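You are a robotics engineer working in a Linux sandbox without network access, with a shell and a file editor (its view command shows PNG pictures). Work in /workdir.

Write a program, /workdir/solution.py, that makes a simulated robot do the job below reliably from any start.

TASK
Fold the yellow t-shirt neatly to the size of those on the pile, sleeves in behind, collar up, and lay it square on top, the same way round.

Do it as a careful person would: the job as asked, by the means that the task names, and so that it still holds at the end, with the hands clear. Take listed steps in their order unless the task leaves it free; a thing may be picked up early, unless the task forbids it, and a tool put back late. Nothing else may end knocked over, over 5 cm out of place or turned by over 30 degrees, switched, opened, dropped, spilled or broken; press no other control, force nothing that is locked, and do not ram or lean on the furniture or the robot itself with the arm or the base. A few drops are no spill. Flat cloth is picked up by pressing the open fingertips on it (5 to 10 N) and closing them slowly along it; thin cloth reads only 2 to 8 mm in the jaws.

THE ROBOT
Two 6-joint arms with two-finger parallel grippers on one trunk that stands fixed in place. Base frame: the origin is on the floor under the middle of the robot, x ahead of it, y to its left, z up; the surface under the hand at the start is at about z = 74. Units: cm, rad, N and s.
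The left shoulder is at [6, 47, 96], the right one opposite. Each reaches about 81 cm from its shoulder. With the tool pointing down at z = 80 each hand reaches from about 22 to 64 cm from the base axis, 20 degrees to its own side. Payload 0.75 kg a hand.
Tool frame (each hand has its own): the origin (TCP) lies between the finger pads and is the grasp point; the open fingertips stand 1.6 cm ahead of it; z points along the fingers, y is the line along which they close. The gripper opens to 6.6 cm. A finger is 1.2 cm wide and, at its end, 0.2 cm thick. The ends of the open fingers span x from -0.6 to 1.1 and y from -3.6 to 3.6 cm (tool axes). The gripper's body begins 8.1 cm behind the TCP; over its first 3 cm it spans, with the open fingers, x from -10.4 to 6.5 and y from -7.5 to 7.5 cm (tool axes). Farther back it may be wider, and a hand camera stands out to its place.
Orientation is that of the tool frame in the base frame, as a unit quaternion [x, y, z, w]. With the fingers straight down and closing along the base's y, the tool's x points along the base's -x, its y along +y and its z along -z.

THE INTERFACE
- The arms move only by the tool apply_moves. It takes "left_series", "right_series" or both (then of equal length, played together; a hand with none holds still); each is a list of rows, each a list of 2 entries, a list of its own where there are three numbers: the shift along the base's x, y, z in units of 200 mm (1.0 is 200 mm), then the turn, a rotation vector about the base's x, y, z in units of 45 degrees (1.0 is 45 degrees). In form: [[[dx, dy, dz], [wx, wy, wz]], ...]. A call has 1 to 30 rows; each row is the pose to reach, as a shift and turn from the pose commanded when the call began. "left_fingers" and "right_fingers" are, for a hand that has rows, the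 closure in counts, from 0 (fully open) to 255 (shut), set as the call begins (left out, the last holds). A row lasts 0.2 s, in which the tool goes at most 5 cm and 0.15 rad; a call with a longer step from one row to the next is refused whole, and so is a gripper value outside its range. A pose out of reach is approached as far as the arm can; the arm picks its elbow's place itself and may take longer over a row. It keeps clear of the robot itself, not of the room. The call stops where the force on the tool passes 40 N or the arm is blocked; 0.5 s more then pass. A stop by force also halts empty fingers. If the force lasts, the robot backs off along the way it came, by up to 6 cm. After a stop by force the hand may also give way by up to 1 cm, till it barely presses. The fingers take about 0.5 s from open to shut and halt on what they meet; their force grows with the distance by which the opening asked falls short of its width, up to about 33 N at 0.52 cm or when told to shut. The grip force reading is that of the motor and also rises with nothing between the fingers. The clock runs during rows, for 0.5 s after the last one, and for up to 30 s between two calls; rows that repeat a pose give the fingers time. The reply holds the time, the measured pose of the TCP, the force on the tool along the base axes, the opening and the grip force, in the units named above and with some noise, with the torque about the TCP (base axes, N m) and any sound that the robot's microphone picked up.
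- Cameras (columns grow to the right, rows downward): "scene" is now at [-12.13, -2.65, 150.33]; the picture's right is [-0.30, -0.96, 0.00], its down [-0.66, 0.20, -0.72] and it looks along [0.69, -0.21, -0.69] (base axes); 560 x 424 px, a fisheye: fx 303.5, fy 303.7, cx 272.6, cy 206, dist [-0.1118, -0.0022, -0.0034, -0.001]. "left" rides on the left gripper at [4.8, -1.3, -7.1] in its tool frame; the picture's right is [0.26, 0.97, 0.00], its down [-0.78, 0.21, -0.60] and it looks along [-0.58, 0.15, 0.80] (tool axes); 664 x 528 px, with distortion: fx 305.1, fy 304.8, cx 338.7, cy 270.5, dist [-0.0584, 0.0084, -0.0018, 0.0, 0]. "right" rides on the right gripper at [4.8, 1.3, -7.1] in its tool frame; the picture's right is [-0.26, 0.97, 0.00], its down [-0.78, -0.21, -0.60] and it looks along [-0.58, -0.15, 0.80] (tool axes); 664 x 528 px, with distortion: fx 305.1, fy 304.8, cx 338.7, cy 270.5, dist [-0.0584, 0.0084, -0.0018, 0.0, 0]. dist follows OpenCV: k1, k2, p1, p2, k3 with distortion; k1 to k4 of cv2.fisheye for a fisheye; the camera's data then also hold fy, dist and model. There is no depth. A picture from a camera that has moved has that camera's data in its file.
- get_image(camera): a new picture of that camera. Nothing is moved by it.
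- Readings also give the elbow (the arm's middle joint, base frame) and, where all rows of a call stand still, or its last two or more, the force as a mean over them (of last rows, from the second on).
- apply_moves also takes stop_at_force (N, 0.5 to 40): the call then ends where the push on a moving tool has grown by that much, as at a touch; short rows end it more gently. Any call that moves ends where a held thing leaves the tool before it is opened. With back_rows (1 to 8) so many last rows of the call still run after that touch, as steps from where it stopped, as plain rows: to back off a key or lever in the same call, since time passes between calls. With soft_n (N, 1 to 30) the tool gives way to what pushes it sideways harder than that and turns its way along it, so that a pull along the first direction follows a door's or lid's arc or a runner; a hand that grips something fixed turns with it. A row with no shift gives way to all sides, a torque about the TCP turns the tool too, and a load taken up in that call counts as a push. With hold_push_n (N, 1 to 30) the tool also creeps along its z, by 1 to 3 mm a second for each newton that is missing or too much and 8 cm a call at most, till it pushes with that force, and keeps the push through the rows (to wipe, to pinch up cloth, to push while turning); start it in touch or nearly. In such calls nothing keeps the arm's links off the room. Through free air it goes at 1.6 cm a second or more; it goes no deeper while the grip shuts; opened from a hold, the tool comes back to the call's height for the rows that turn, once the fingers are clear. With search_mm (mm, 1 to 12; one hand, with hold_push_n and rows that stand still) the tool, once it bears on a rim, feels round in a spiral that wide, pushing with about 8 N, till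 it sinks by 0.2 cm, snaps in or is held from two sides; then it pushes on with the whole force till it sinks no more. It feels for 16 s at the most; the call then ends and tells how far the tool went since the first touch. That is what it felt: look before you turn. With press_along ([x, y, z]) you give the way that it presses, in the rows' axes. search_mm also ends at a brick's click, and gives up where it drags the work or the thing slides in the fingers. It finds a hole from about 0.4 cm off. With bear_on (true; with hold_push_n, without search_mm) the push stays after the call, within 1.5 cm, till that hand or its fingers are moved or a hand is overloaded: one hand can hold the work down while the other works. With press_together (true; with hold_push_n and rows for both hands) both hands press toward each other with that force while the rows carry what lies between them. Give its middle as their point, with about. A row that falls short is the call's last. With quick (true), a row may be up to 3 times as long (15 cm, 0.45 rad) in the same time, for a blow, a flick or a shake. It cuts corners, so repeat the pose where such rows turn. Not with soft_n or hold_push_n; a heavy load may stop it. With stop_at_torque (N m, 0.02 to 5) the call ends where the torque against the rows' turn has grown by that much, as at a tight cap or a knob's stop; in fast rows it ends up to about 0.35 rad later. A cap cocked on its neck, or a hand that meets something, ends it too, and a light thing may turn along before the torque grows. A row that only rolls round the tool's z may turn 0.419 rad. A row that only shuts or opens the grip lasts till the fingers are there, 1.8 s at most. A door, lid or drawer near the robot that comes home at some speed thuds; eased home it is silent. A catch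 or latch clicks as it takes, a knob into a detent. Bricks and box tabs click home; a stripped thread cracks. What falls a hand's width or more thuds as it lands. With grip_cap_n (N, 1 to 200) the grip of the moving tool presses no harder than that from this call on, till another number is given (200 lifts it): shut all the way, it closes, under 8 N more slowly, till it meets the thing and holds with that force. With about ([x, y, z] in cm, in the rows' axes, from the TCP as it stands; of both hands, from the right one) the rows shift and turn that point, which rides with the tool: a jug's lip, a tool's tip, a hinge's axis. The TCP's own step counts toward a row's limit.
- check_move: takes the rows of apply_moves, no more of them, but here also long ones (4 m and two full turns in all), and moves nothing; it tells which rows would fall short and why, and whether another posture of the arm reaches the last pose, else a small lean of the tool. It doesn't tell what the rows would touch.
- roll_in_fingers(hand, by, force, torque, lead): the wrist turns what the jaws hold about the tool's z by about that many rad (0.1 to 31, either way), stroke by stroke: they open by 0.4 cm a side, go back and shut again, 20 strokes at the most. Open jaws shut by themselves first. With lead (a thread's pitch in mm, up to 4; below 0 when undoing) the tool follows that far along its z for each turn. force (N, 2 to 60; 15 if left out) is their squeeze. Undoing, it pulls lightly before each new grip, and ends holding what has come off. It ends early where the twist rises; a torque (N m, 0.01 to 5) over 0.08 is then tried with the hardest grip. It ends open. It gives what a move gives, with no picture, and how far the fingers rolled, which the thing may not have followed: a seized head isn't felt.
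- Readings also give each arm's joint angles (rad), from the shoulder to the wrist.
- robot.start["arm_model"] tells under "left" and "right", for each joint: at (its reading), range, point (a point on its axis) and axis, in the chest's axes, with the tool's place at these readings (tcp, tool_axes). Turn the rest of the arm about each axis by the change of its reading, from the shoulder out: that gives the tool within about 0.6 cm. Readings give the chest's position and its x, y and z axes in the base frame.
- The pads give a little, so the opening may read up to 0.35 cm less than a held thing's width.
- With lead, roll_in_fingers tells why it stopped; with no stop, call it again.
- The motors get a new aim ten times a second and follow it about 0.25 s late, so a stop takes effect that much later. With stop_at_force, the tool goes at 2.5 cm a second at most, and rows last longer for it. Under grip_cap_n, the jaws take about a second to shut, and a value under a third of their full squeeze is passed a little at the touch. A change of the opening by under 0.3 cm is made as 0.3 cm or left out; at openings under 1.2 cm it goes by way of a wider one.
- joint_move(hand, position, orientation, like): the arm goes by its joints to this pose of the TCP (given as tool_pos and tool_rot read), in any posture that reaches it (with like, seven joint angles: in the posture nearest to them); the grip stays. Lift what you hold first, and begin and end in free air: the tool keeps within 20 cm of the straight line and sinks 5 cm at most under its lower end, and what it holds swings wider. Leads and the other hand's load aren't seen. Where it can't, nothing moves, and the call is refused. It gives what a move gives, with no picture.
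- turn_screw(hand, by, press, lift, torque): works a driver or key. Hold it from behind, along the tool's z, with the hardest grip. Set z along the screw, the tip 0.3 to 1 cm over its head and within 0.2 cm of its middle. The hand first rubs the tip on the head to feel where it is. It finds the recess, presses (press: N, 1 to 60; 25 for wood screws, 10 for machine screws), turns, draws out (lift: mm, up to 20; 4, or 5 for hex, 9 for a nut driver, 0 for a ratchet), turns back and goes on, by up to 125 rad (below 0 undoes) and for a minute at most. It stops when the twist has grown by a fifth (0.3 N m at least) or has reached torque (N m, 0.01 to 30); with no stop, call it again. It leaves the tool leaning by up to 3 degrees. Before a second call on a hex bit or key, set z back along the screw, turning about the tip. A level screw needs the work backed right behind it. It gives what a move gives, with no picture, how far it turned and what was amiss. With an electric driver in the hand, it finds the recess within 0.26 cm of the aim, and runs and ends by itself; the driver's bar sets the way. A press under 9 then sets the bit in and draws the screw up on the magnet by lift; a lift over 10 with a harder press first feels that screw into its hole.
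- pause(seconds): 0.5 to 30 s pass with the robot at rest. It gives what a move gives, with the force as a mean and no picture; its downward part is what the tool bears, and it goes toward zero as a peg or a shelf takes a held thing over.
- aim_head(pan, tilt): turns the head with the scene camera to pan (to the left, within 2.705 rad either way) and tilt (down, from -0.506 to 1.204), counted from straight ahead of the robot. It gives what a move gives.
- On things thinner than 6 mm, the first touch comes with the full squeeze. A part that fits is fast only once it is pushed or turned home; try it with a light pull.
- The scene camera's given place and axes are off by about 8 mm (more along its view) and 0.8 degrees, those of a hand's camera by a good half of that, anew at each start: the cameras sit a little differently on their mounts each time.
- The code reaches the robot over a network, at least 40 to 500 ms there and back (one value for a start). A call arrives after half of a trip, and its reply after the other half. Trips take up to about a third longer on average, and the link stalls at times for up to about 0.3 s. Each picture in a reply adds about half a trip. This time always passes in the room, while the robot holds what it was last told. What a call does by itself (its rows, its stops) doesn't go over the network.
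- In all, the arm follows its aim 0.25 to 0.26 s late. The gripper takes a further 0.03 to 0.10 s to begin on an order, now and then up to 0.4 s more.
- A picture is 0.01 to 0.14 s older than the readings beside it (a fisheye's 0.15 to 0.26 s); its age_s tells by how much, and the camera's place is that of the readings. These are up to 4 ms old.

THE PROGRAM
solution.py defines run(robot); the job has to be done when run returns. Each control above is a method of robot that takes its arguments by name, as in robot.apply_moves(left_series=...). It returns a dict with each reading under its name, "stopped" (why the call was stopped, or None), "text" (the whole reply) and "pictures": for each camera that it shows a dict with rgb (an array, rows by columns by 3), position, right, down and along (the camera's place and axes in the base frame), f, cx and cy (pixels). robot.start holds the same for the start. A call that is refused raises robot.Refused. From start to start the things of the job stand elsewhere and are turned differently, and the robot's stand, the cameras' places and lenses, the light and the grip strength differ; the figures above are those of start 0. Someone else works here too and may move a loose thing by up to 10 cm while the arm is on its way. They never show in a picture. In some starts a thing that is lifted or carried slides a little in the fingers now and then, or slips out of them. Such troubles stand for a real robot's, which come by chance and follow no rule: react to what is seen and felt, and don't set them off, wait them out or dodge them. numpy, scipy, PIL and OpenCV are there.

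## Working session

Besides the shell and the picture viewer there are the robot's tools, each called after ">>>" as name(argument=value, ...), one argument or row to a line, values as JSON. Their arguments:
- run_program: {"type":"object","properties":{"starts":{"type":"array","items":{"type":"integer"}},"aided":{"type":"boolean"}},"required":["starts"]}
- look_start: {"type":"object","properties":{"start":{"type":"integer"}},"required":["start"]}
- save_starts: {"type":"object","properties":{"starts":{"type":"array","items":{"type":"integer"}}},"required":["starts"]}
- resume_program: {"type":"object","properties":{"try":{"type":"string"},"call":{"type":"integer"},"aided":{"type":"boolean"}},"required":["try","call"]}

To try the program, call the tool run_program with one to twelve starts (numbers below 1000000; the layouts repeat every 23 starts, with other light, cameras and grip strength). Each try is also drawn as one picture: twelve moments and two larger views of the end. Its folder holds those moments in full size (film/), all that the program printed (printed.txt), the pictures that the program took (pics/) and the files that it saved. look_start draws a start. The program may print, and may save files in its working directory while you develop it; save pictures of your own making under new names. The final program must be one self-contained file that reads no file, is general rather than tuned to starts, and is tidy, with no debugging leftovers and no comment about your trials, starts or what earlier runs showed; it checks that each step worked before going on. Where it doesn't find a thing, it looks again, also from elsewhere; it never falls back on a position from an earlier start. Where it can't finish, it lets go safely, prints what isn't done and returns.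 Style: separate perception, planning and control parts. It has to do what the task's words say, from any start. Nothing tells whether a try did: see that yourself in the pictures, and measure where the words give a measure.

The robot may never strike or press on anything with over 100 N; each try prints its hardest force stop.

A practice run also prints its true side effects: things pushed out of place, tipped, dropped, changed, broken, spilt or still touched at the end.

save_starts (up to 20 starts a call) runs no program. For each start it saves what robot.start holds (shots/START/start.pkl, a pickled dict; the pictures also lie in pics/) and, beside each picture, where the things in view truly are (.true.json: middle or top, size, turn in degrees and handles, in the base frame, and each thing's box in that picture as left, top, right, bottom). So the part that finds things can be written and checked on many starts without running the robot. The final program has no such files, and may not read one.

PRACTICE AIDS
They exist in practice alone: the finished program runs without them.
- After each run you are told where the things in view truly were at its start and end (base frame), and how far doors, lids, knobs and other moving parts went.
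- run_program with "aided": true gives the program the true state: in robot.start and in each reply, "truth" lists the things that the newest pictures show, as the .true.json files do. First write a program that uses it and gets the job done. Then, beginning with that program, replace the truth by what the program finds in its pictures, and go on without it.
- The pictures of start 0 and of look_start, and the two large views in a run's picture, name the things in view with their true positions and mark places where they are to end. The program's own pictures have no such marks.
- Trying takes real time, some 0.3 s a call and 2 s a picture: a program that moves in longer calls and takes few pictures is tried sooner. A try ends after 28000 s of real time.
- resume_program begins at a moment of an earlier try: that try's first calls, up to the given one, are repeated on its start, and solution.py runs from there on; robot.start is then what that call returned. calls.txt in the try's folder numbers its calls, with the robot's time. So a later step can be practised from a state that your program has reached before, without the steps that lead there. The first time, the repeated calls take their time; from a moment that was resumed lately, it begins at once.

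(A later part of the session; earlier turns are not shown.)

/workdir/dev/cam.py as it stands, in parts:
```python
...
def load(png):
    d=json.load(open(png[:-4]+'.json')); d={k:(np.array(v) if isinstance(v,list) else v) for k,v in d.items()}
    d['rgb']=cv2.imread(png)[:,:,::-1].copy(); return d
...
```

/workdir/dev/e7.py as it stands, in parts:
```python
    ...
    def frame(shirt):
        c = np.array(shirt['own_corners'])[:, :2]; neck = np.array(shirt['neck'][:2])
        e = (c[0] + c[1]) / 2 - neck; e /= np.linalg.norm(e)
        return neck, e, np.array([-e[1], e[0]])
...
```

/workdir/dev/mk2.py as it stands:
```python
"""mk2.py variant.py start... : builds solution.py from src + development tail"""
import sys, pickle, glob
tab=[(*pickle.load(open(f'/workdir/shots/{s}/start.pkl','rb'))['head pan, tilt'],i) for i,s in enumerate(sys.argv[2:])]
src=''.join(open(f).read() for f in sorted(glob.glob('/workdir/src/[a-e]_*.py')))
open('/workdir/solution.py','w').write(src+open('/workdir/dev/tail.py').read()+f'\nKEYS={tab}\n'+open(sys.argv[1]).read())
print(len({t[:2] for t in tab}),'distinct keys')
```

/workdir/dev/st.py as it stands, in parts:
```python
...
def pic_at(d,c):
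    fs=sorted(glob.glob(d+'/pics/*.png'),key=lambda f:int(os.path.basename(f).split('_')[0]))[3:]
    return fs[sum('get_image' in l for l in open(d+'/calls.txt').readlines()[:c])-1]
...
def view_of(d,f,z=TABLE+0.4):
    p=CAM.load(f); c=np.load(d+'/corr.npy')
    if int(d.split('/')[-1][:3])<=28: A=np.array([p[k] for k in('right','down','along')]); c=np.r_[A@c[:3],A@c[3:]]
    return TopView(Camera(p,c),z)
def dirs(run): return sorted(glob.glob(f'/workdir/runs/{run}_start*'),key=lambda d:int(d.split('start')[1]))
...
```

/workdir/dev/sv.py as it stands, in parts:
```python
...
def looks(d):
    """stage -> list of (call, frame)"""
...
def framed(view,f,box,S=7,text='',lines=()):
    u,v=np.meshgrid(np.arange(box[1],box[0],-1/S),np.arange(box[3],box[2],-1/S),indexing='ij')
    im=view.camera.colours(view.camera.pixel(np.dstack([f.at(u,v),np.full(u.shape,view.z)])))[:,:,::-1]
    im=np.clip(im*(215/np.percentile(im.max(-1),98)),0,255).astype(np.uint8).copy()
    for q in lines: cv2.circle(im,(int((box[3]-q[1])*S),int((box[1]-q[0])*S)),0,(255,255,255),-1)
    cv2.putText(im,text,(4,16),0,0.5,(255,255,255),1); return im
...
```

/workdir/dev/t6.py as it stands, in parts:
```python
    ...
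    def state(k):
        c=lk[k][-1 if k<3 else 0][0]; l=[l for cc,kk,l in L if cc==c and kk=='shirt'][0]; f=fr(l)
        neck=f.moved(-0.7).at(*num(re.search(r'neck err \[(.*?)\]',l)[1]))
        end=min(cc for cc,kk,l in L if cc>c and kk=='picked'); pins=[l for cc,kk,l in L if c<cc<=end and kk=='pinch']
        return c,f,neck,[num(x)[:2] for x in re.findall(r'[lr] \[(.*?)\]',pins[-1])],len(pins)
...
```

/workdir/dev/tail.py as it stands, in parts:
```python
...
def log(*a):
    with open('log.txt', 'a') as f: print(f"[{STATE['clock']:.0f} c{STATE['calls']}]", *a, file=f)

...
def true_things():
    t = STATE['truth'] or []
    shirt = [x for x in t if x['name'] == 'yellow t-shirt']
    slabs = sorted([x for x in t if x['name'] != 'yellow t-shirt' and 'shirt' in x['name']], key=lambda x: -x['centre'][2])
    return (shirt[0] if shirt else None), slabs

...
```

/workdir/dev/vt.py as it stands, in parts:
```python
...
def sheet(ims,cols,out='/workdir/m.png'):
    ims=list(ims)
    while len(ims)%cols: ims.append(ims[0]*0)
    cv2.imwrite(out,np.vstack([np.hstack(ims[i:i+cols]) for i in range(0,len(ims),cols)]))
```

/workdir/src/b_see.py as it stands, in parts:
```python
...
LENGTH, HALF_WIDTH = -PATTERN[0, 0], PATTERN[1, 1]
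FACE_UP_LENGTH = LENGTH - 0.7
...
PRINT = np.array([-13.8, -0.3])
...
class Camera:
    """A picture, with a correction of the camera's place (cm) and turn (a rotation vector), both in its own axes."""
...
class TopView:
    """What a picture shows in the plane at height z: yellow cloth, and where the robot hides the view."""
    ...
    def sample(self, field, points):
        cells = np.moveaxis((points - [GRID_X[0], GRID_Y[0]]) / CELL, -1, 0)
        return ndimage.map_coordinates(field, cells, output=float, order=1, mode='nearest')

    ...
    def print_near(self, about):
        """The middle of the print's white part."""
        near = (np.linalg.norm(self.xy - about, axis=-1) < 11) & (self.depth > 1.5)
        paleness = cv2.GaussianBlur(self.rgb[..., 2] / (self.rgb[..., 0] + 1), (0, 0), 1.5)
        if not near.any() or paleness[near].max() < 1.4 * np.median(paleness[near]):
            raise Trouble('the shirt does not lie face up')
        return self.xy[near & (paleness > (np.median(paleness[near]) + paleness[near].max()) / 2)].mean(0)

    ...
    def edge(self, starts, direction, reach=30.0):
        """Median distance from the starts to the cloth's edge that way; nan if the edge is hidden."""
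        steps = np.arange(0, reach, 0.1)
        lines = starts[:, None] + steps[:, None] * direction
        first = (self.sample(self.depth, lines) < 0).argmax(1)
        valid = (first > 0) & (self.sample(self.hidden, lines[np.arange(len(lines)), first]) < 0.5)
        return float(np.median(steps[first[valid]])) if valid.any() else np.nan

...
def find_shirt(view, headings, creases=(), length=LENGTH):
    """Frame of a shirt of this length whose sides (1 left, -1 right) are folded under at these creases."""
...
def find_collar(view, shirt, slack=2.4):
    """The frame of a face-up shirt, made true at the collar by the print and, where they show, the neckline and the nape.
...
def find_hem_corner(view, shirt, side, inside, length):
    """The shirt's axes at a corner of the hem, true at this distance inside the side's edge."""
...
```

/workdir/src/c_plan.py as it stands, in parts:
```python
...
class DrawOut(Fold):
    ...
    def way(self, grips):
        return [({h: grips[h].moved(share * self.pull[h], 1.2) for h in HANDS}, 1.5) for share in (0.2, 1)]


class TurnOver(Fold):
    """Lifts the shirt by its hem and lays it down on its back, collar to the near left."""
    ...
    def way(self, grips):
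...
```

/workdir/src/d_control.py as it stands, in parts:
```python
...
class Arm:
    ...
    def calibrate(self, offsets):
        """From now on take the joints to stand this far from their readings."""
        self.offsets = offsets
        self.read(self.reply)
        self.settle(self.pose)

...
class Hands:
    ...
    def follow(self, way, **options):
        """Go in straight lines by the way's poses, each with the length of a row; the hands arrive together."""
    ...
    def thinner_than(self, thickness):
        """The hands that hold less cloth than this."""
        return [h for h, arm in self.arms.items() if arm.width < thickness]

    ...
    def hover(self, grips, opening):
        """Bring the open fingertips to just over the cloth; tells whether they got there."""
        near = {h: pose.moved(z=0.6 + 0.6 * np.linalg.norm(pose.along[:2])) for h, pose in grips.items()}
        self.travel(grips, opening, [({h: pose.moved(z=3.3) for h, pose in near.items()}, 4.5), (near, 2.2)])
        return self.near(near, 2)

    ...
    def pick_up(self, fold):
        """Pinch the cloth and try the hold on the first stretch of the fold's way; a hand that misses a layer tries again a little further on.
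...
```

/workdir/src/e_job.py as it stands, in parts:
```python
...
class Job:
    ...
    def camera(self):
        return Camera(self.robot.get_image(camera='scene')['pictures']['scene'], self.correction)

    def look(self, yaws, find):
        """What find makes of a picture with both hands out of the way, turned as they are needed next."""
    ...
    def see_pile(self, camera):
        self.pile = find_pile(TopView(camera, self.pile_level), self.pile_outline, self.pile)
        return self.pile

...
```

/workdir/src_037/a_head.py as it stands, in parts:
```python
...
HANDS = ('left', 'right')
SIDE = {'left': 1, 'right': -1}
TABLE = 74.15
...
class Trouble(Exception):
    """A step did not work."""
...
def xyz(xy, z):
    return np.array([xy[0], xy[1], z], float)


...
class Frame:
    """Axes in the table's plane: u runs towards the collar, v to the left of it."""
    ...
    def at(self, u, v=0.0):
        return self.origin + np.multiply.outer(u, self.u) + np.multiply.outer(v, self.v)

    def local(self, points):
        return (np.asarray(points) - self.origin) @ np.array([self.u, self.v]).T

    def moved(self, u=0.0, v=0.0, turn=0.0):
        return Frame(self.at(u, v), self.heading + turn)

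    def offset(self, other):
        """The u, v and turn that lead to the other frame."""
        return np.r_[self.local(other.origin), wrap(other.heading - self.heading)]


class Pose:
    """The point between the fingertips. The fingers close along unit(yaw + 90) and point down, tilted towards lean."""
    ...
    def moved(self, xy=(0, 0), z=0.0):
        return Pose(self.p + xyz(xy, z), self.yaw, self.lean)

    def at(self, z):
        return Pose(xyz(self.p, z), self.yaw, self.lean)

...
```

View /workdir/m.png

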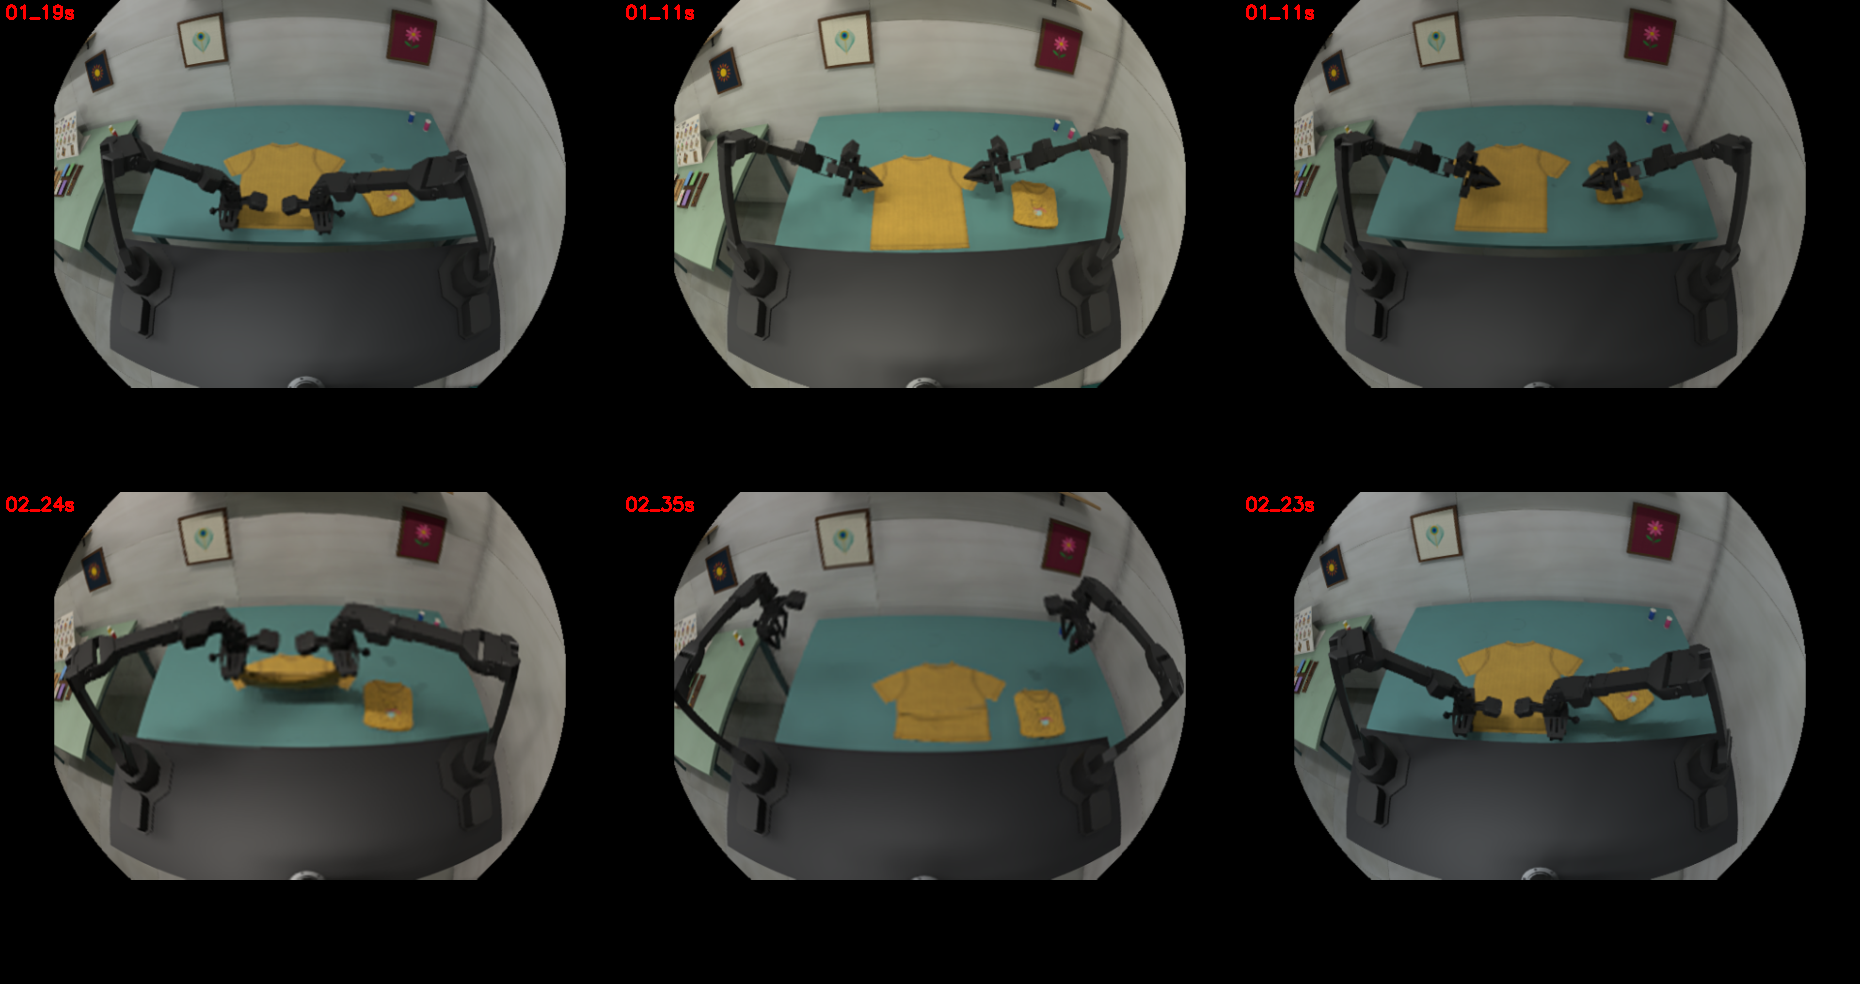

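```bash
cd /workdir; cat > dev/w13.py <<'E'
USE_TRUTH = False
def variant(v): return dict(V=v)
#---
import pickle
WAYS = [dict(), dict(head=-55), dict(dz=-1.8), dict(dz=1.8), dict(side=4.5), dict(side=4.5, head=-56), dict(taut=0.9, lean=0)]
def lay(head=-51, dz=0, side=0, taut=0.2, lean=15):
    first, last, drop = Frame((33, 30), head), TurnOver.LAST, LENGTH - 2.9
    def hands(frame, z, lean=0):
        return {h: Pose(xyz(frame.at(0, SIDE[h] * (13 + taut)), TABLE + z + (h == 'right') * dz * min(1, z / 25)), frame.heading - SIDE[h] * 90, lean * frame.u) for h in HANDS}
    def laying(short):
        share = short / np.linalg.norm(last.origin - first.origin)
        return Frame(last.origin + (first.origin - last.origin) * share, last.heading + (first.heading - last.heading) * share)
    up = [(hands(laying(drop / 2 + 2), drop / 2), 4), (hands(first.moved(4, -side), drop + 4, lean), 4)]
    down = [(hands(first.moved(0, -side), drop + 3, lean), 2), (hands(first.moved(2, -side * 0.4), drop - 0.5, lean * 0.67), 2)]
    if side: down.append((hands(first.moved(5), drop - 3.5, lean * 0.5), 2))
    return up, down + [(hands(laying(drop / 2 + 2), drop / 2), 2.5), (hands(laying(5.5), 3.5), 2.5), (hands(last, 1.8), 2)]
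def do(job):
    job.calibrate(); hands = job.hands
    def plan(camera):
        view = TopView(camera); shirt = find_shirt(view, range(-180, 180, 6))
        return TurnOver(job.arms, shirt, {h: find_hem_corner(view, shirt, SIDE[h], 2, LENGTH).at(0, -SIDE[h] * 2) for h in HANDS}, job.see_pile(camera))
    fold = job.look((-90, 90), plan); hands.hover(fold.grips, fold.opening); way = hands.pick_up(fold); hands.follow(way[1:2]); out = []
    for k in range(7):
        w = (V + k) % 7; up, down = lay(**WAYS[w])
        hands.follow(up[1:] if k == 0 else up); hands.follow(down[:1])
        hang = job.camera().picture if k < 2 else None
        for part in down[1:]: hands.follow([part])
        pic = job.camera().picture; s, _ = true_things(); out.append((k, w, hang, pic, s)); log('relaid', k, w, state(hands))
        pickle.dump(out, open('lays.pkl', 'wb'))
        if hands.thinner_than(0.1): break
    raise Trouble('end')
Job.do = do
E
python dev/mk2.py dev/w13.py 0 22 2 8 3 4 5 6 9 12 18 21
```

```text
12 distinct keys
```

>>> run_program(
  starts=[0,22,2,8,3,4,5,6,9,12,18,21],
  aided=true,
)

```text
start 0: the program ran to its end; ended at 165 s after 69 calls; force stops 0; side effects: hw tee is still touched; picture: runs/040_start0/film.png
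truly, at the start (base frame, cm): yellow t-shirt middle [50.6, -11.0, 74.2], its own corners (two of the hem, then the upper outer ends) [[30.1, -26.1, 74.2], [30.1, 4.1, 74.3], [60.7, 12.0, 74.3], [60.7, -34.0, 74.3]], the middle of its top edge [68.6, -11.0, 74.2], 100% lying open; folded yellow t-shirt middle [45.3, -44.9, 77.0], turned -90.0 degrees; folded yellow t-shirt middle [45.9, -45.5, 75.0], turned -93.0 degrees
truly, at the end (base frame, cm): yellow t-shirt middle [45.3, 14.2, 74.6], its own corners (two of the hem, then the upper outer ends) [[42.7, -9.8, 76.2], [67.0, 8.6, 77.2], [53.1, 33.8, 75.4], [25.1, 15.7, 75.4]], the middle of its top edge [35.2, 27.6, 74.6], 87% lying open; folded yellow t-shirt middle [45.3, -44.9, 77.0], turned -90.0 degrees; folded yellow t-shirt middle [45.9, -45.5, 75.0], turned -93.0 degrees

start 22: the program ran to its end; ended at 157 s after 69 calls; force stops 0; side effects: hw tee is still touched; picture: runs/040_start22/film.png
truly, at the start (base frame, cm): yellow t-shirt middle [50.6, -11.0, 74.2], its own corners (two of the hem, then the upper outer ends) [[30.1, -26.1, 74.2], [30.1, 4.1, 74.3], [60.7, 12.0, 74.3], [60.7, -34.0, 74.3]], the middle of its top edge [68.6, -11.0, 74.2], 100% lying open; folded yellow t-shirt middle [49.2, -47.7, 77.0], turned -78.0 degrees; folded yellow t-shirt middle [49.9, -47.9, 75.0], turned -80.0 degrees
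truly, at the end (base frame, cm): yellow t-shirt middle [44.9, 14.1, 74.5], its own corners (two of the hem, then the upper outer ends) [[43.6, -9.3, 76.9], [66.4, 8.4, 76.4], [51.8, 29.7, 74.1], [23.5, 14.2, 74.9]], the middle of its top edge [34.9, 27.9, 74.3], 91% lying open; folded yellow t-shirt middle [49.2, -47.7, 77.0], turned -78.0 degrees; folded yellow t-shirt middle [49.9, -47.9, 75.0], turned -80.0 degrees

start 2: the program ran to its end; ended at 141 s after 69 calls; force stops 0; side effects: hw tee is still touched; picture: runs/040_start2/film.png
truly, at the start (base frame, cm): yellow t-shirt middle [50.6, 9.0, 74.2], its own corners (two of the hem, then the upper outer ends) [[30.1, -6.1, 74.2], [30.1, 24.1, 74.3], [60.7, 32.0, 74.3], [60.7, -14.0, 74.3]], the middle of its top edge [68.6, 9.0, 74.2], 100% lying open; folded yellow t-shirt middle [44.1, -27.0, 77.0], turned -72.0 degrees; folded yellow t-shirt middle [44.8, -27.1, 75.0], turned -74.0 degrees
truly, at the end (base frame, cm): yellow t-shirt middle [44.6, 13.2, 74.5], its own corners (two of the hem, then the upper outer ends) [[44.2, -8.9, 77.0], [66.1, 8.0, 75.7], [52.7, 30.0, 74.1], [28.1, 12.4, 74.1]], the middle of its top edge [34.0, 26.5, 74.2], 89% lying open; folded yellow t-shirt middle [44.1, -27.0, 77.0], turned -72.0 degrees; folded yellow t-shirt middle [44.8, -27.1, 75.0], turned -74.0 degrees

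start 8: the program ran to its end; ended at 140 s after 69 calls; force stops 0; side effects: hw tee is still touched; picture: runs/040_start8/film.png
truly, at the start (base frame, cm): yellow t-shirt middle [50.5, 13.2, 74.2], its own corners (two of the hem, then the upper outer ends) [[30.0, -1.9, 74.2], [29.9, 28.2, 74.2], [60.5, 36.3, 74.3], [60.7, -9.8, 74.3]], the middle of its top edge [68.5, 13.3, 74.2], 100% lying open; folded yellow t-shirt middle [49.7, -25.7, 77.0], turned -83.0 degrees; folded yellow t-shirt middle [50.4, -26.0, 75.0], turned -86.0 degrees
truly, at the end (base frame, cm): yellow t-shirt middle [44.8, 13.3, 74.5], its own corners (two of the hem, then the upper outer ends) [[43.3, -9.7, 75.3], [66.8, 8.3, 75.5], [51.9, 29.6, 74.1], [25.8, 14.6, 75.4]], the middle of its top edge [34.6, 26.4, 74.3], 89% lying open; folded yellow t-shirt middle [49.7, -25.7, 77.0], turned -83.0 degrees; folded yellow t-shirt middle [50.4, -26.0, 75.0], turned -86.0 degrees

start 3: the program ran to its end; ended at 137 s after 69 calls; force stops 0; side effects: hw tee is still touched; picture: runs/040_start3/film.png
truly, at the start (base frame, cm): yellow t-shirt middle [45.6, -6.0, 74.2], its own corners (two of the hem, then the upper outer ends) [[25.1, -21.1, 74.2], [25.1, 9.1, 74.3], [55.7, 17.0, 74.3], [55.7, -29.0, 74.3]], the middle of its top edge [63.6, -6.0, 74.2], 100% lying open; folded yellow t-shirt middle [41.4, -41.6, 77.0], turned -72.0 degrees; folded yellow t-shirt middle [42.2, -41.7, 75.0], turned -75.0 degrees
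truly, at the end (base frame, cm): yellow t-shirt middle [44.9, 13.4, 74.6], its own corners (two of the hem, then the upper outer ends) [[44.4, -9.3, 76.5], [65.8, 7.7, 76.1], [53.4, 28.2, 74.1], [25.8, 14.3, 75.4]], the middle of its top edge [34.7, 26.2, 74.2], 86% lying open; folded yellow t-shirt middle [41.4, -41.6, 77.0], turned -72.0 degrees; folded yellow t-shirt middle [42.2, -41.7, 75.0], turned -75.0 degrees

start 4: the program ran to its end; ended at 164 s after 69 calls; force stops 0; side effects: hw tee is still touched; picture: runs/040_start4/film.png
truly, at the start (base frame, cm): yellow t-shirt middle [45.6, -6.0, 74.2], its own corners (two of the hem, then the upper outer ends) [[25.1, -21.1, 74.2], [25.1, 9.1, 74.3], [55.7, 17.0, 74.3], [55.7, -29.0, 74.3]], the middle of its top edge [63.6, -6.0, 74.2], 100% lying open; folded yellow t-shirt middle [35.7, -41.7, 77.0], turned -95.0 degrees; folded yellow t-shirt middle [36.2, -42.4, 75.0], turned -97.0 degrees
truly, at the end (base frame, cm): yellow t-shirt middle [45.3, 14.2, 74.5], its own corners (two of the hem, then the upper outer ends) [[44.4, -9.2, 75.9], [66.2, 7.7, 75.9], [51.4, 29.7, 74.1], [26.7, 13.9, 74.1]], the middle of its top edge [35.7, 28.2, 74.2], 92% lying open; folded yellow t-shirt middle [35.7, -41.7, 77.0], turned -95.0 degrees; folded yellow t-shirt middle [36.2, -42.4, 75.0], turned -97.0 degrees

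start 5: the program ran to its end; ended at 157 s after 69 calls; force stops 0; side effects: hw tee is still touched; picture: runs/040_start5/film.png
truly, at the start (base frame, cm): yellow t-shirt middle [45.6, 9.0, 74.2], its own corners (two of the hem, then the upper outer ends) [[25.1, -6.1, 74.2], [25.1, 24.1, 74.3], [55.7, 32.0, 74.3], [55.7, -14.0, 74.3]], the middle of its top edge [63.6, 9.0, 74.2], 100% lying open; folded yellow t-shirt middle [39.4, -26.5, 77.0], turned -60.0 degrees; folded yellow t-shirt middle [40.1, -26.8, 75.0], turned -63.0 degrees
truly, at the end (base frame, cm): yellow t-shirt middle [44.4, 13.0, 74.4], its own corners (two of the hem, then the upper outer ends) [[42.7, -10.0, 75.5], [66.1, 8.0, 76.3], [50.5, 28.9, 74.1], [24.5, 13.6, 75.6]], the middle of its top edge [34.0, 26.4, 74.2], 90% lying open; folded yellow t-shirt middle [39.4, -26.5, 77.0], turned -60.0 degrees; folded yellow t-shirt middle [40.1, -26.8, 75.0], turned -63.0 degrees

start 6: the program ran to its end; ended at 163 s after 69 calls; force stops 0; side effects: hw tee is still touched; picture: runs/040_start6/film.png
truly, at the start (base frame, cm): yellow t-shirt middle [45.6, 4.0, 74.2], its own corners (two of the hem, then the upper outer ends) [[25.1, -11.1, 74.2], [25.1, 19.1, 74.3], [55.7, 27.0, 74.3], [55.7, -19.0, 74.3]], the middle of its top edge [63.6, 4.0, 74.2], 100% lying open; folded yellow t-shirt middle [36.8, -29.3, 77.0], turned -95.0 degrees; folded yellow t-shirt middle [37.2, -30.0, 75.0], turned -98.0 degrees
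truly, at the end (base frame, cm): yellow t-shirt middle [46.0, 14.2, 74.5], its own corners (two of the hem, then the upper outer ends) [[43.1, -9.5, 76.9], [67.5, 8.5, 75.3], [52.5, 28.7, 74.1], [27.6, 17.0, 75.4]], the middle of its top edge [36.4, 28.0, 74.2], 88% lying open; folded yellow t-shirt middle [36.8, -29.3, 77.0], turned -95.0 degrees; folded yellow t-shirt middle [37.2, -30.0, 75.0], turned -98.0 degrees

start 9: the program ran to its end; ended at 149 s after 69 calls; force stops 0; side effects: hw tee is still touched; picture: runs/040_start9/film.png
truly, at the start (base frame, cm): yellow t-shirt middle [45.6, 4.0, 74.2], its own corners (two of the hem, then the upper outer ends) [[25.1, -11.1, 74.2], [25.1, 19.1, 74.3], [55.7, 27.0, 74.3], [55.7, -19.0, 74.3]], the middle of its top edge [63.6, 4.0, 74.2], 100% lying open; folded yellow t-shirt middle [39.4, -30.7, 77.0], turned -120.0 degrees; folded yellow t-shirt middle [39.0, -31.4, 75.0], turned -122.0 degrees
truly, at the end (base frame, cm): yellow t-shirt middle [45.8, 13.2, 74.5], its own corners (two of the hem, then the upper outer ends) [[44.5, -9.4, 77.6], [67.2, 7.9, 76.4], [53.3, 28.3, 74.1], [25.5, 13.6, 75.4]], the middle of its top edge [35.7, 26.8, 74.2], 88% lying open; folded yellow t-shirt middle [39.4, -30.7, 77.0], turned -120.0 degrees; folded yellow t-shirt middle [39.0, -31.4, 75.0], turned -122.0 degrees

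start 12: the program ran to its end; ended at 144 s after 69 calls; force stops 0; side effects: hw tee is still touched; picture: runs/040_start12/film.png
truly, at the start (base frame, cm): yellow t-shirt middle [45.6, -11.0, 74.2], its own corners (two of the hem, then the upper outer ends) [[25.1, -26.1, 74.2], [25.1, 4.1, 74.3], [55.7, 12.0, 74.3], [55.7, -34.0, 74.3]], the middle of its top edge [63.6, -11.0, 74.2], 100% lying open; folded yellow t-shirt middle [35.1, -45.9, 77.0], turned -90.0 degrees; folded yellow t-shirt middle [35.7, -46.5, 75.0], turned -93.0 degrees
truly, at the end (base frame, cm): yellow t-shirt middle [44.5, 13.2, 74.5], its own corners (two of the hem, then the upper outer ends) [[43.6, -9.5, 76.3], [66.1, 7.8, 76.6], [52.5, 28.3, 74.1], [24.1, 13.6, 75.5]], the middle of its top edge [34.4, 26.8, 74.2], 88% lying open; folded yellow t-shirt middle [35.1, -45.9, 77.0], turned -90.0 degrees; folded yellow t-shirt middle [35.7, -46.5, 75.0], turned -93.0 degrees

start 18: the program ran to its end; ended at 150 s after 74 calls; force stops 0; side effects: hw tee is still touched; picture: runs/040_start18/film.png
truly, at the start (base frame, cm): yellow t-shirt middle [45.6, -6.0, 74.2], its own corners (two of the hem, then the upper outer ends) [[25.1, -21.1, 74.2], [25.1, 9.1, 74.3], [55.7, 17.0, 74.3], [55.7, -29.0, 74.3]], the middle of its top edge [63.6, -6.0, 74.2], 100% lying open; folded yellow t-shirt middle [42.5, -41.5, 77.0], turned -76.0 degrees; folded yellow t-shirt middle [43.2, -41.6, 75.0], turned -79.0 degrees
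truly, at the end (base frame, cm): yellow t-shirt middle [47.8, 13.2, 74.6], its own corners (two of the hem, then the upper outer ends) [[44.1, -9.1, 77.1], [65.6, 8.4, 75.2], [55.2, 26.8, 74.1], [28.3, 16.0, 75.7]], the middle of its top edge [39.7, 27.7, 74.2], 83% lying open; folded yellow t-shirt middle [42.5, -41.5, 77.0], turned -76.0 degrees; folded yellow t-shirt middle [43.2, -41.6, 75.0], turned -79.0 degrees

start 21: the program ran to its end; ended at 134 s after 69 calls; force stops 0; side effects: hw tee is still touched; picture: runs/040_start21/film.png
truly, at the start (base frame, cm): yellow t-shirt middle [45.6, 4.0, 74.2], its own corners (two of the hem, then the upper outer ends) [[25.1, -11.1, 74.2], [25.1, 19.1, 74.3], [55.7, 27.0, 74.3], [55.7, -19.0, 74.3]], the middle of its top edge [63.6, 4.0, 74.2], 100% lying open; folded yellow t-shirt middle [35.4, -27.4, 77.0], turned -100.0 degrees; folded yellow t-shirt middle [35.7, -28.2, 75.0], turned -103.0 degrees
truly, at the end (base frame, cm): yellow t-shirt middle [45.7, 13.5, 74.5], its own corners (two of the hem, then the upper outer ends) [[44.3, -9.4, 75.7], [66.5, 8.1, 77.0], [52.7, 29.3, 74.1], [27.7, 15.0, 75.6]], the middle of its top edge [35.3, 26.8, 74.2], 86% lying open; folded yellow t-shirt middle [35.4, -27.4, 77.0], turned -100.0 degrees; folded yellow t-shirt middle [35.7, -28.2, 75.0], turned -103.0 degrees
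```

```bash
cd /workdir/dev; cat > rl.py <<'E'
from sv import *
rows={w:[] for w in range(7)}; hangs=[]
for d in dirs(sys.argv[1]):
    corr=np.load(d+'/corr.npy'); L=pickle.load(open(d+'/lays.pkl','rb')); got=set()
    for k,w,hang,pic,s in L:
        v=TopView(Camera(pic,corr)); f=Frame((34,27.5),125)
        rows[w].append(framed(v,f,(-27,5,-12,25),4.2,f"{d.split('start')[1]}.{k}")); got.add(w)
        if hang and k==0: hangs.append(cv2.resize(hang['rgb'][90:330,60:300,::-1],None,fx=1.3,fy=1.3))
    for w in set(rows)-got: rows[w].append(rows[L[0][1]][-1]*0)
sheet(sum(rows.values(),[]),len(rows[0])); sheet(hangs,6,'/workdir/m1.png')
E
python rl.py 040
```

```text
(no output)
```

View /workdir/m.png

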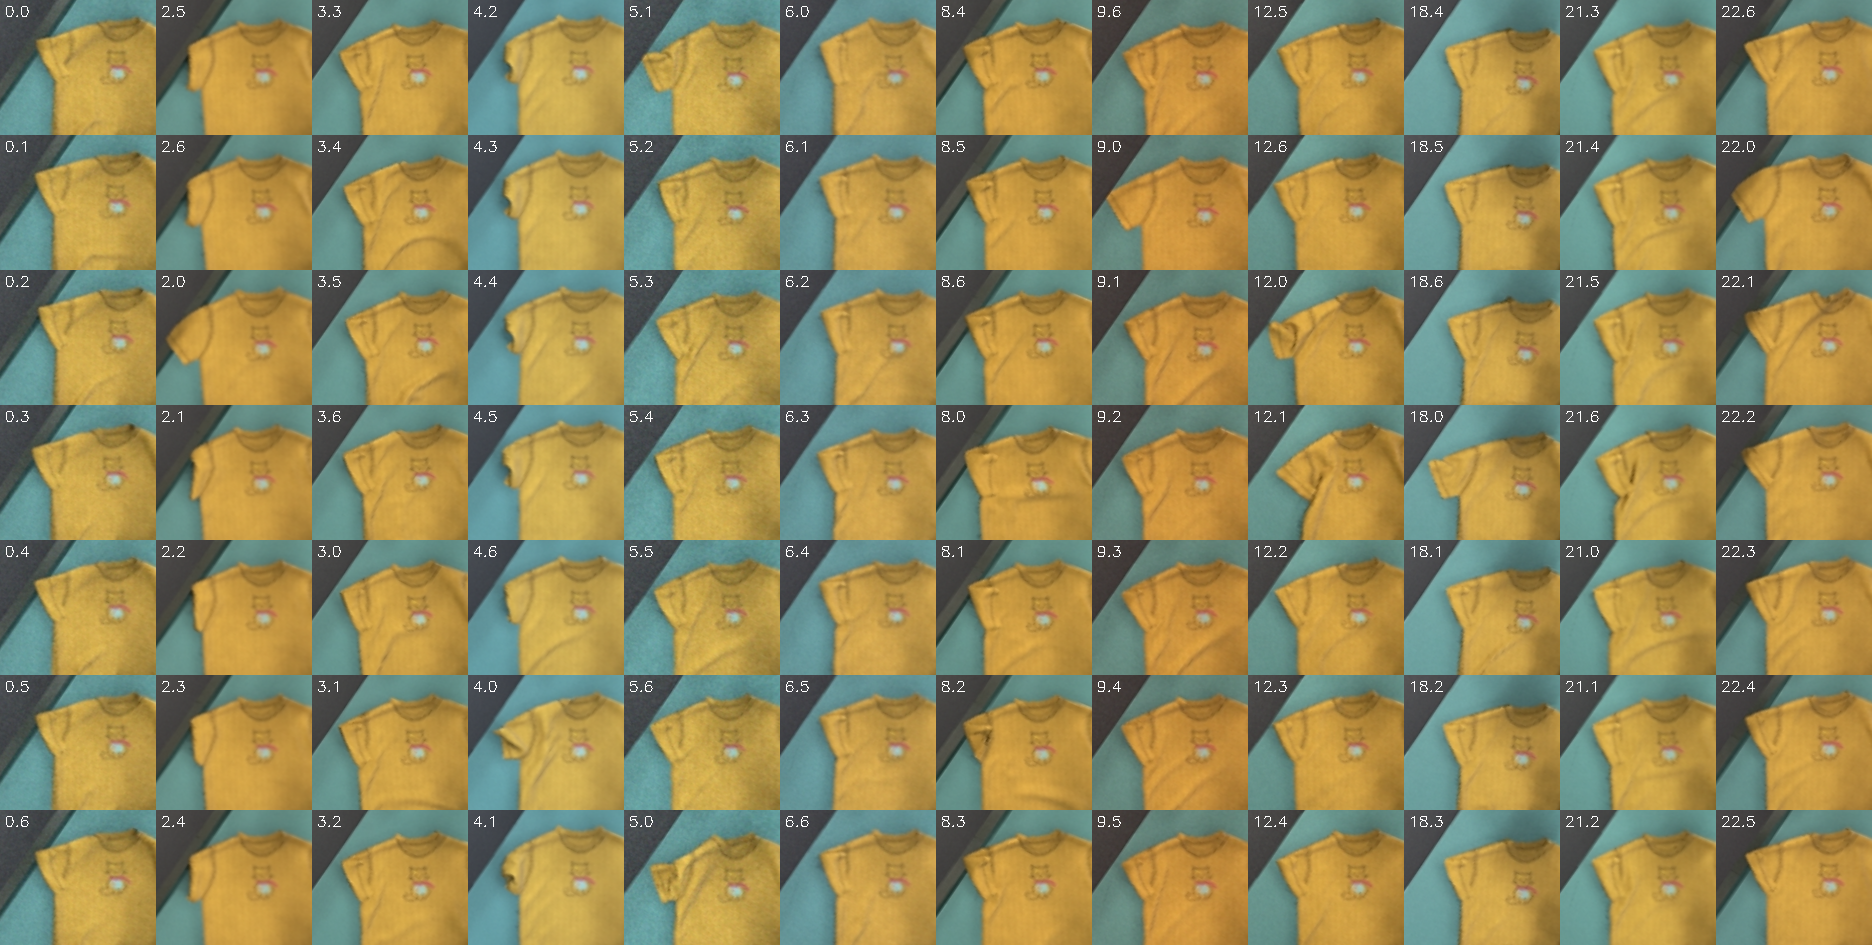

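View /workdir/m1.png

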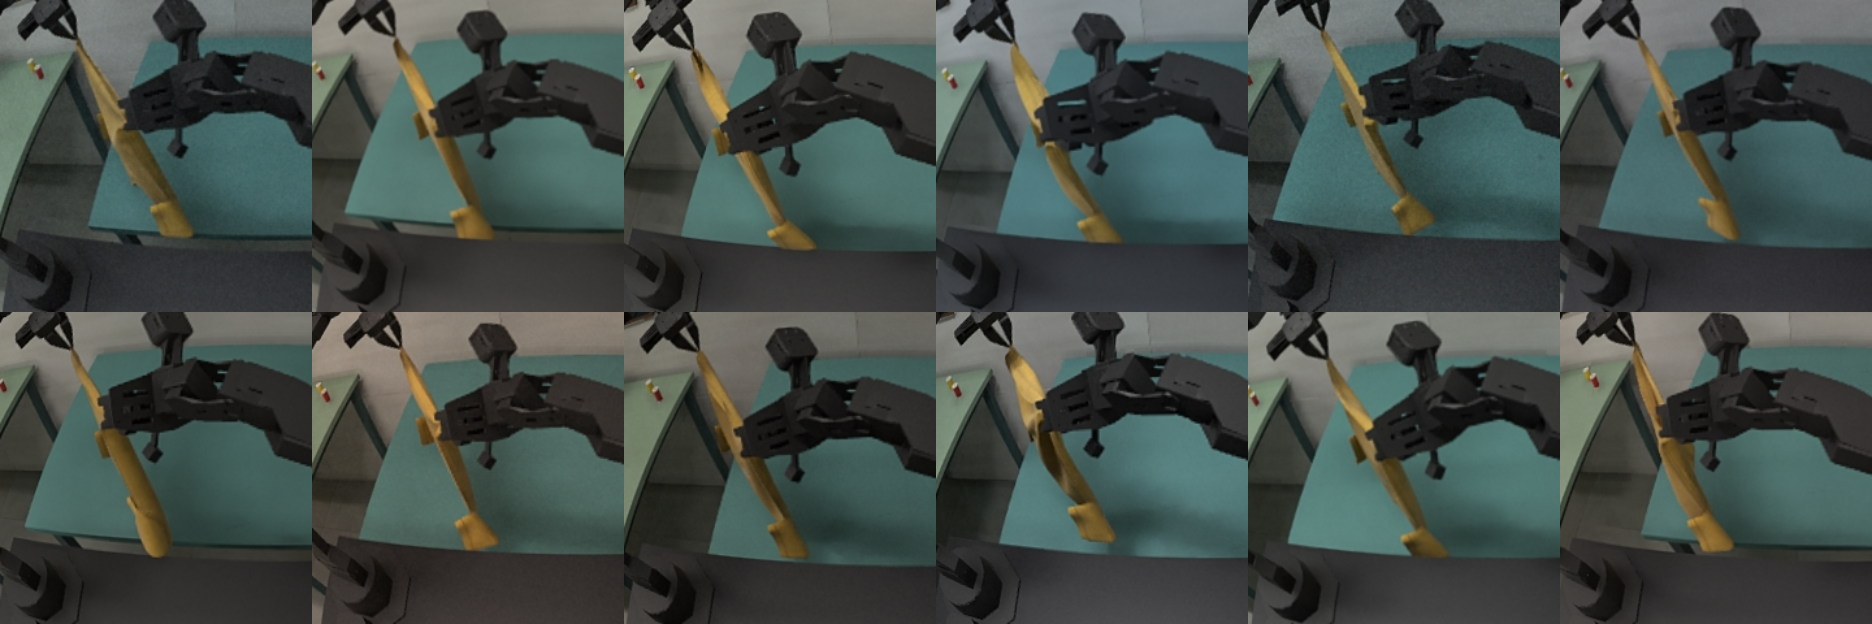

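```bash
cd /workdir/dev; cat > rl2.py <<'E'
from sv import *
S=[]
for d in dirs('040'):
    corr=np.load(d+'/corr.npy')
    for k,w,hang,pic,s in pickle.load(open(d+'/lays.pkl','rb')): S.append((f"{d.split('start')[1]}.{k}",TopView(Camera(pic,corr)),s))
for r in ('037','039'):
  for d in dirs(r):
    c,f=looks(d)[1][0]; S.append((r[1:]+'/'+d.split('start')[1],view_of(d,pic_at(d,c)),None))
out=[]
for name,v,s in S:
    try:
        sh=find_shirt(v,127+np.arange(-30,31,6),(),FACE_UP_LENGTH); col=find_collar(v,sh); p=v.print_near(sh.at(*PRINT))
    except Trouble as t: print(name,t); continue
    P=Frame(p,sh.heading).moved(*-PRINT)
    sho=[v.sample(v.depth,F.at(np.array([-1.3,-2.0,-2.6]),np.array([8,9.8,11.4]))).mean() for F in (col,P)]
    side=v.edge(P.at(np.linspace(-24,-20,5)),P.v)
    out.append((sho[1],name,sho[0],side,P.offset(col),col.moved(-0.7).local(s['neck'][:2]) if s else None,v,col))
out.sort(key=lambda o:o[2])
for o in out[:16]: print(o[1],np.array([o[2],o[0],o[3]]),*o[4:6])
E=np.array([o[5] for o in out if o[5] is not None]); print('neck err',E.mean(0),E.std(0)); print(np.percentile([(o[2],o[0],o[3]) for o in out],[5,25,50,75,95],axis=0))
ims=[]
for o in out[:24]:
    im=framed(o[6],o[7],(-22,4,-10,22),7,o[1])
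    for q in (6,11.2): cv2.circle(im,(int((22-q)*7),int(8.7*7)),2,(255,0,0),-1)
    ims.append(im)
sheet(ims,8)
E
python rl2.py
```

```text
39/2 [-3.51 -2.25 13.7 ] [ 0.27 -0.61 -8.  ] None
39/8 [-2.54 -1.17 14.5 ] [ 0.27 -0.61 -8.  ] None
39/21 [-1.47 -1.47 14.2 ] [ 0.   -0.48 -2.  ] None
22.1 [-1.38 -0.77 15.1 ] [ 0.29 -0.98 -4.  ] [-1.5   1.15]
37/15 [-1.35 -1.31 14.3 ] [ 0.   -0.48 -2.  ] None
37/13 [-1.35 -1.35 13.7 ] [-0. -0.  0.] None
3.4 [-1.12 -0.91 14.5 ] [-0.33 -1.18 -5.  ] [-1.05  0.62]
4.0 [-1.11 -0.55 15.  ] [-0.04 -1.44 -6.  ] [-0.55  0.62]
21.6 [-1.11 -1.07 14.2 ] [-0.31 -0.94 -4.  ] [-0.58  0.17]
3.6 [-1.09 -0.84 14.7 ] [-0.34 -1.41 -6.  ] [-1.5   0.94]
12.5 [-1.04 -0.23 15.4 ] [-0.09 -1.92 -8.  ] [-0.78  0.45]
12.1 [-1.02 -1.33 14.3 ] [-0.15 -2.28 -4.  ] [-0.59  1.14]
18.6 [-0.95 -0.87 14.3 ] [-0.31 -0.94 -4.  ] [-0.9   0.28]
12.6 [-0.93 -0.15 15.5 ] [-0.09 -1.92 -8.  ] [-0.95  0.65]
37/8 [-0.91  0.13 15.1 ] [ 0.27  0.13 -5.  ] None
39/5 [-0.9  -0.69 14.4 ] [-0.   -0.72 -3.  ] None
neck err [-0.66  0.68] [0.28 0.48]
[[-1.27 -1.32 14.3 ]
 [-0.8  -0.73 14.6 ]
 [-0.49 -0.47 14.8 ]
 [-0.17 -0.2  15.1 ]
 [ 0.18  0.12 15.56]]
```

View /workdir/m.png

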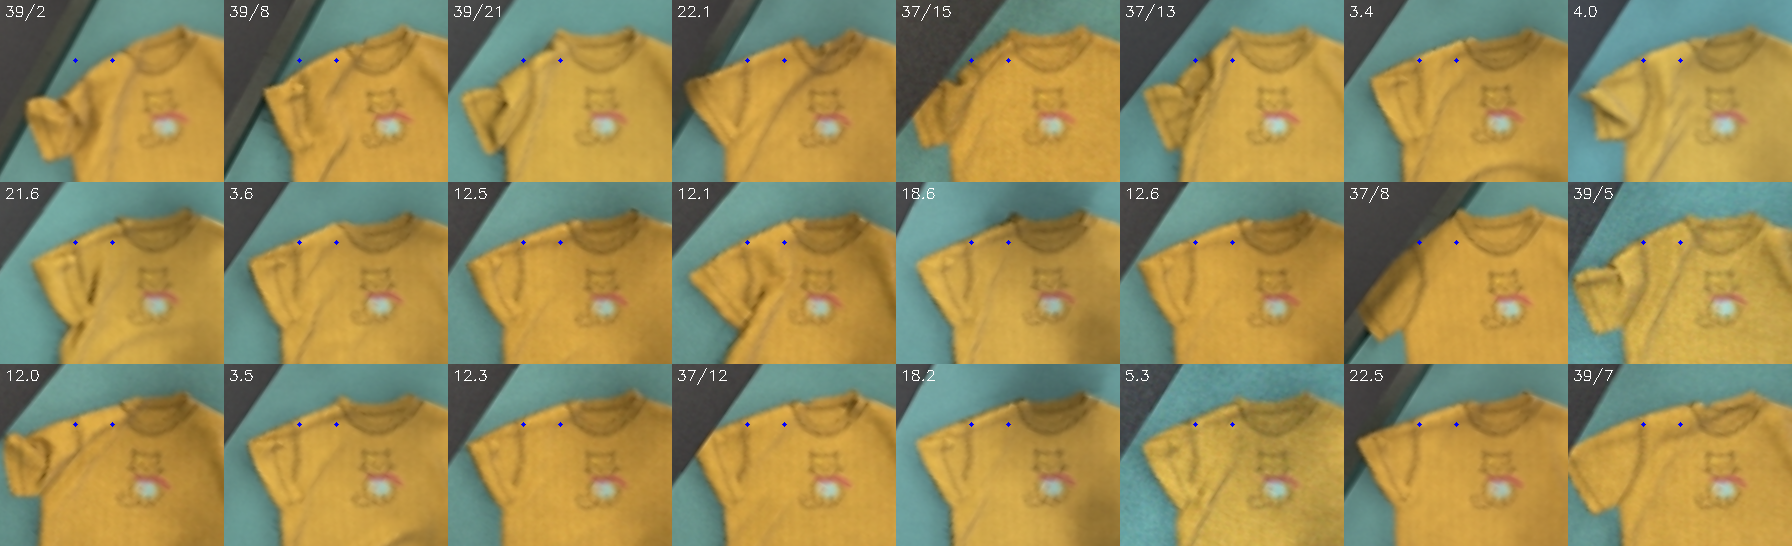

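```bash
cd /workdir/dev; python sv.py 039 6 2 6.5; for s in 3 21 10 1; do grep -E "corner|pinch|picked S|laid" ../runs/039_start$s/log.txt | grep -B3 -A1 "picked S" | cut -c1-150; done
```

```text
[93 c51] corner [-38.4 -14.8]
[102 c55] pinch l [59.5  7.7 74.8] e[0. 0. 0.] y13 l40 w0.24 | r [29.2  2.8 74.4] e[0. 0. 0.] y193 l6 w0.44
[109 c60] pinch l [59.   7.5 74.8] e[0. 0. 0.] y13 l40 w0.32 | r [29.2  2.8 74.4] e[ 0. -0.  0.] y193 l6 w0.44
[110 c61] picked SecondSide True 0.32 0.4
[116 c64] laid True l [58.5  8.4 75.5] e[-0.1  0.2 -0.1] y13 l40 w0.32 | r [29.1  2.7 75.5] e[-0.1  0.   0.3] y193 l6 w0.4
[74 c41] laid True l [56.1 23.6 74.8] e[-0.4  0.1 -0.5] y-163 l1 w0.39 | r [26.4 14.3 75.3] e[ 0.1  0.1 -0.1] y17 l20 w0.3
[83 c46] corner [-38.6 -15.1]
[91 c50] pinch l [59.2  8.  74.5] e[0. 0. 0.] y15 l40 w0.3 | r [29.   1.6 74.3] e[0. 0. 0.] y195 l6 w0.44
[92 c51] picked SecondSide True 0.3 0.41
[98 c54] laid True l [58.9  8.9 75.1] e[-0.   0.2 -0.2] y15 l40 w0.3 | r [29.1  1.5 75.4] e[ 0.  -0.2  0.3] y195 l6 w0.41
[111 c51] laid True l [56.2 23.6 74.8] e[-0.3  0.1 -0.5] y-163 l1 w0.48 | r [27.  14.2 75.3] e[ 0.2 -0.3 -0.1] y17 l20 w0.33
[122 c56] corner [-38.7 -12.8]
[132 c60] pinch l [59.6  8.2 74.6] e[0. 0. 0.] y9 l36 w0.44 | r [28.7  4.3 74.3] e[0. 0. 0.] y194 l6 w0.44
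[133 c61] picked SecondSide True 0.42 0.42
[140 c64] laid True l [59.1  9.  75.4] e[-0.2  0.  -0. ] y9 l36 w0.42 | r [28.6  4.7 75.2] e[-0.1  0.   0. ] y194 l6 w0.31
[103 c51] laid True l [56.2 23.5 74.8] e[-0.3  0.  -0.6] y-163 l1 w0.36 | r [27.6 14.6 75.3] e[ 0.2 -0.  -0.1] y17 l20 w0.31
[113 c56] corner [-38.6 -15.1]
[123 c60] pinch l [59.8  8.8 74.8] e[0. 0. 0.] y15 l40 w0.31 | r [29.9  1.9 74.1] e[0. 0. 0.] y195 l6 w0.42
[124 c61] picked SecondSide True 0.31 0.39
[130 c64] laid True l [59.5  9.3 75.5] e[-0.  -0.1 -0. ] y15 l40 w0.31 | r [29.7  2.1 75.1] e[-0.1 -0.1  0.2] y195 l6 w0.39
```

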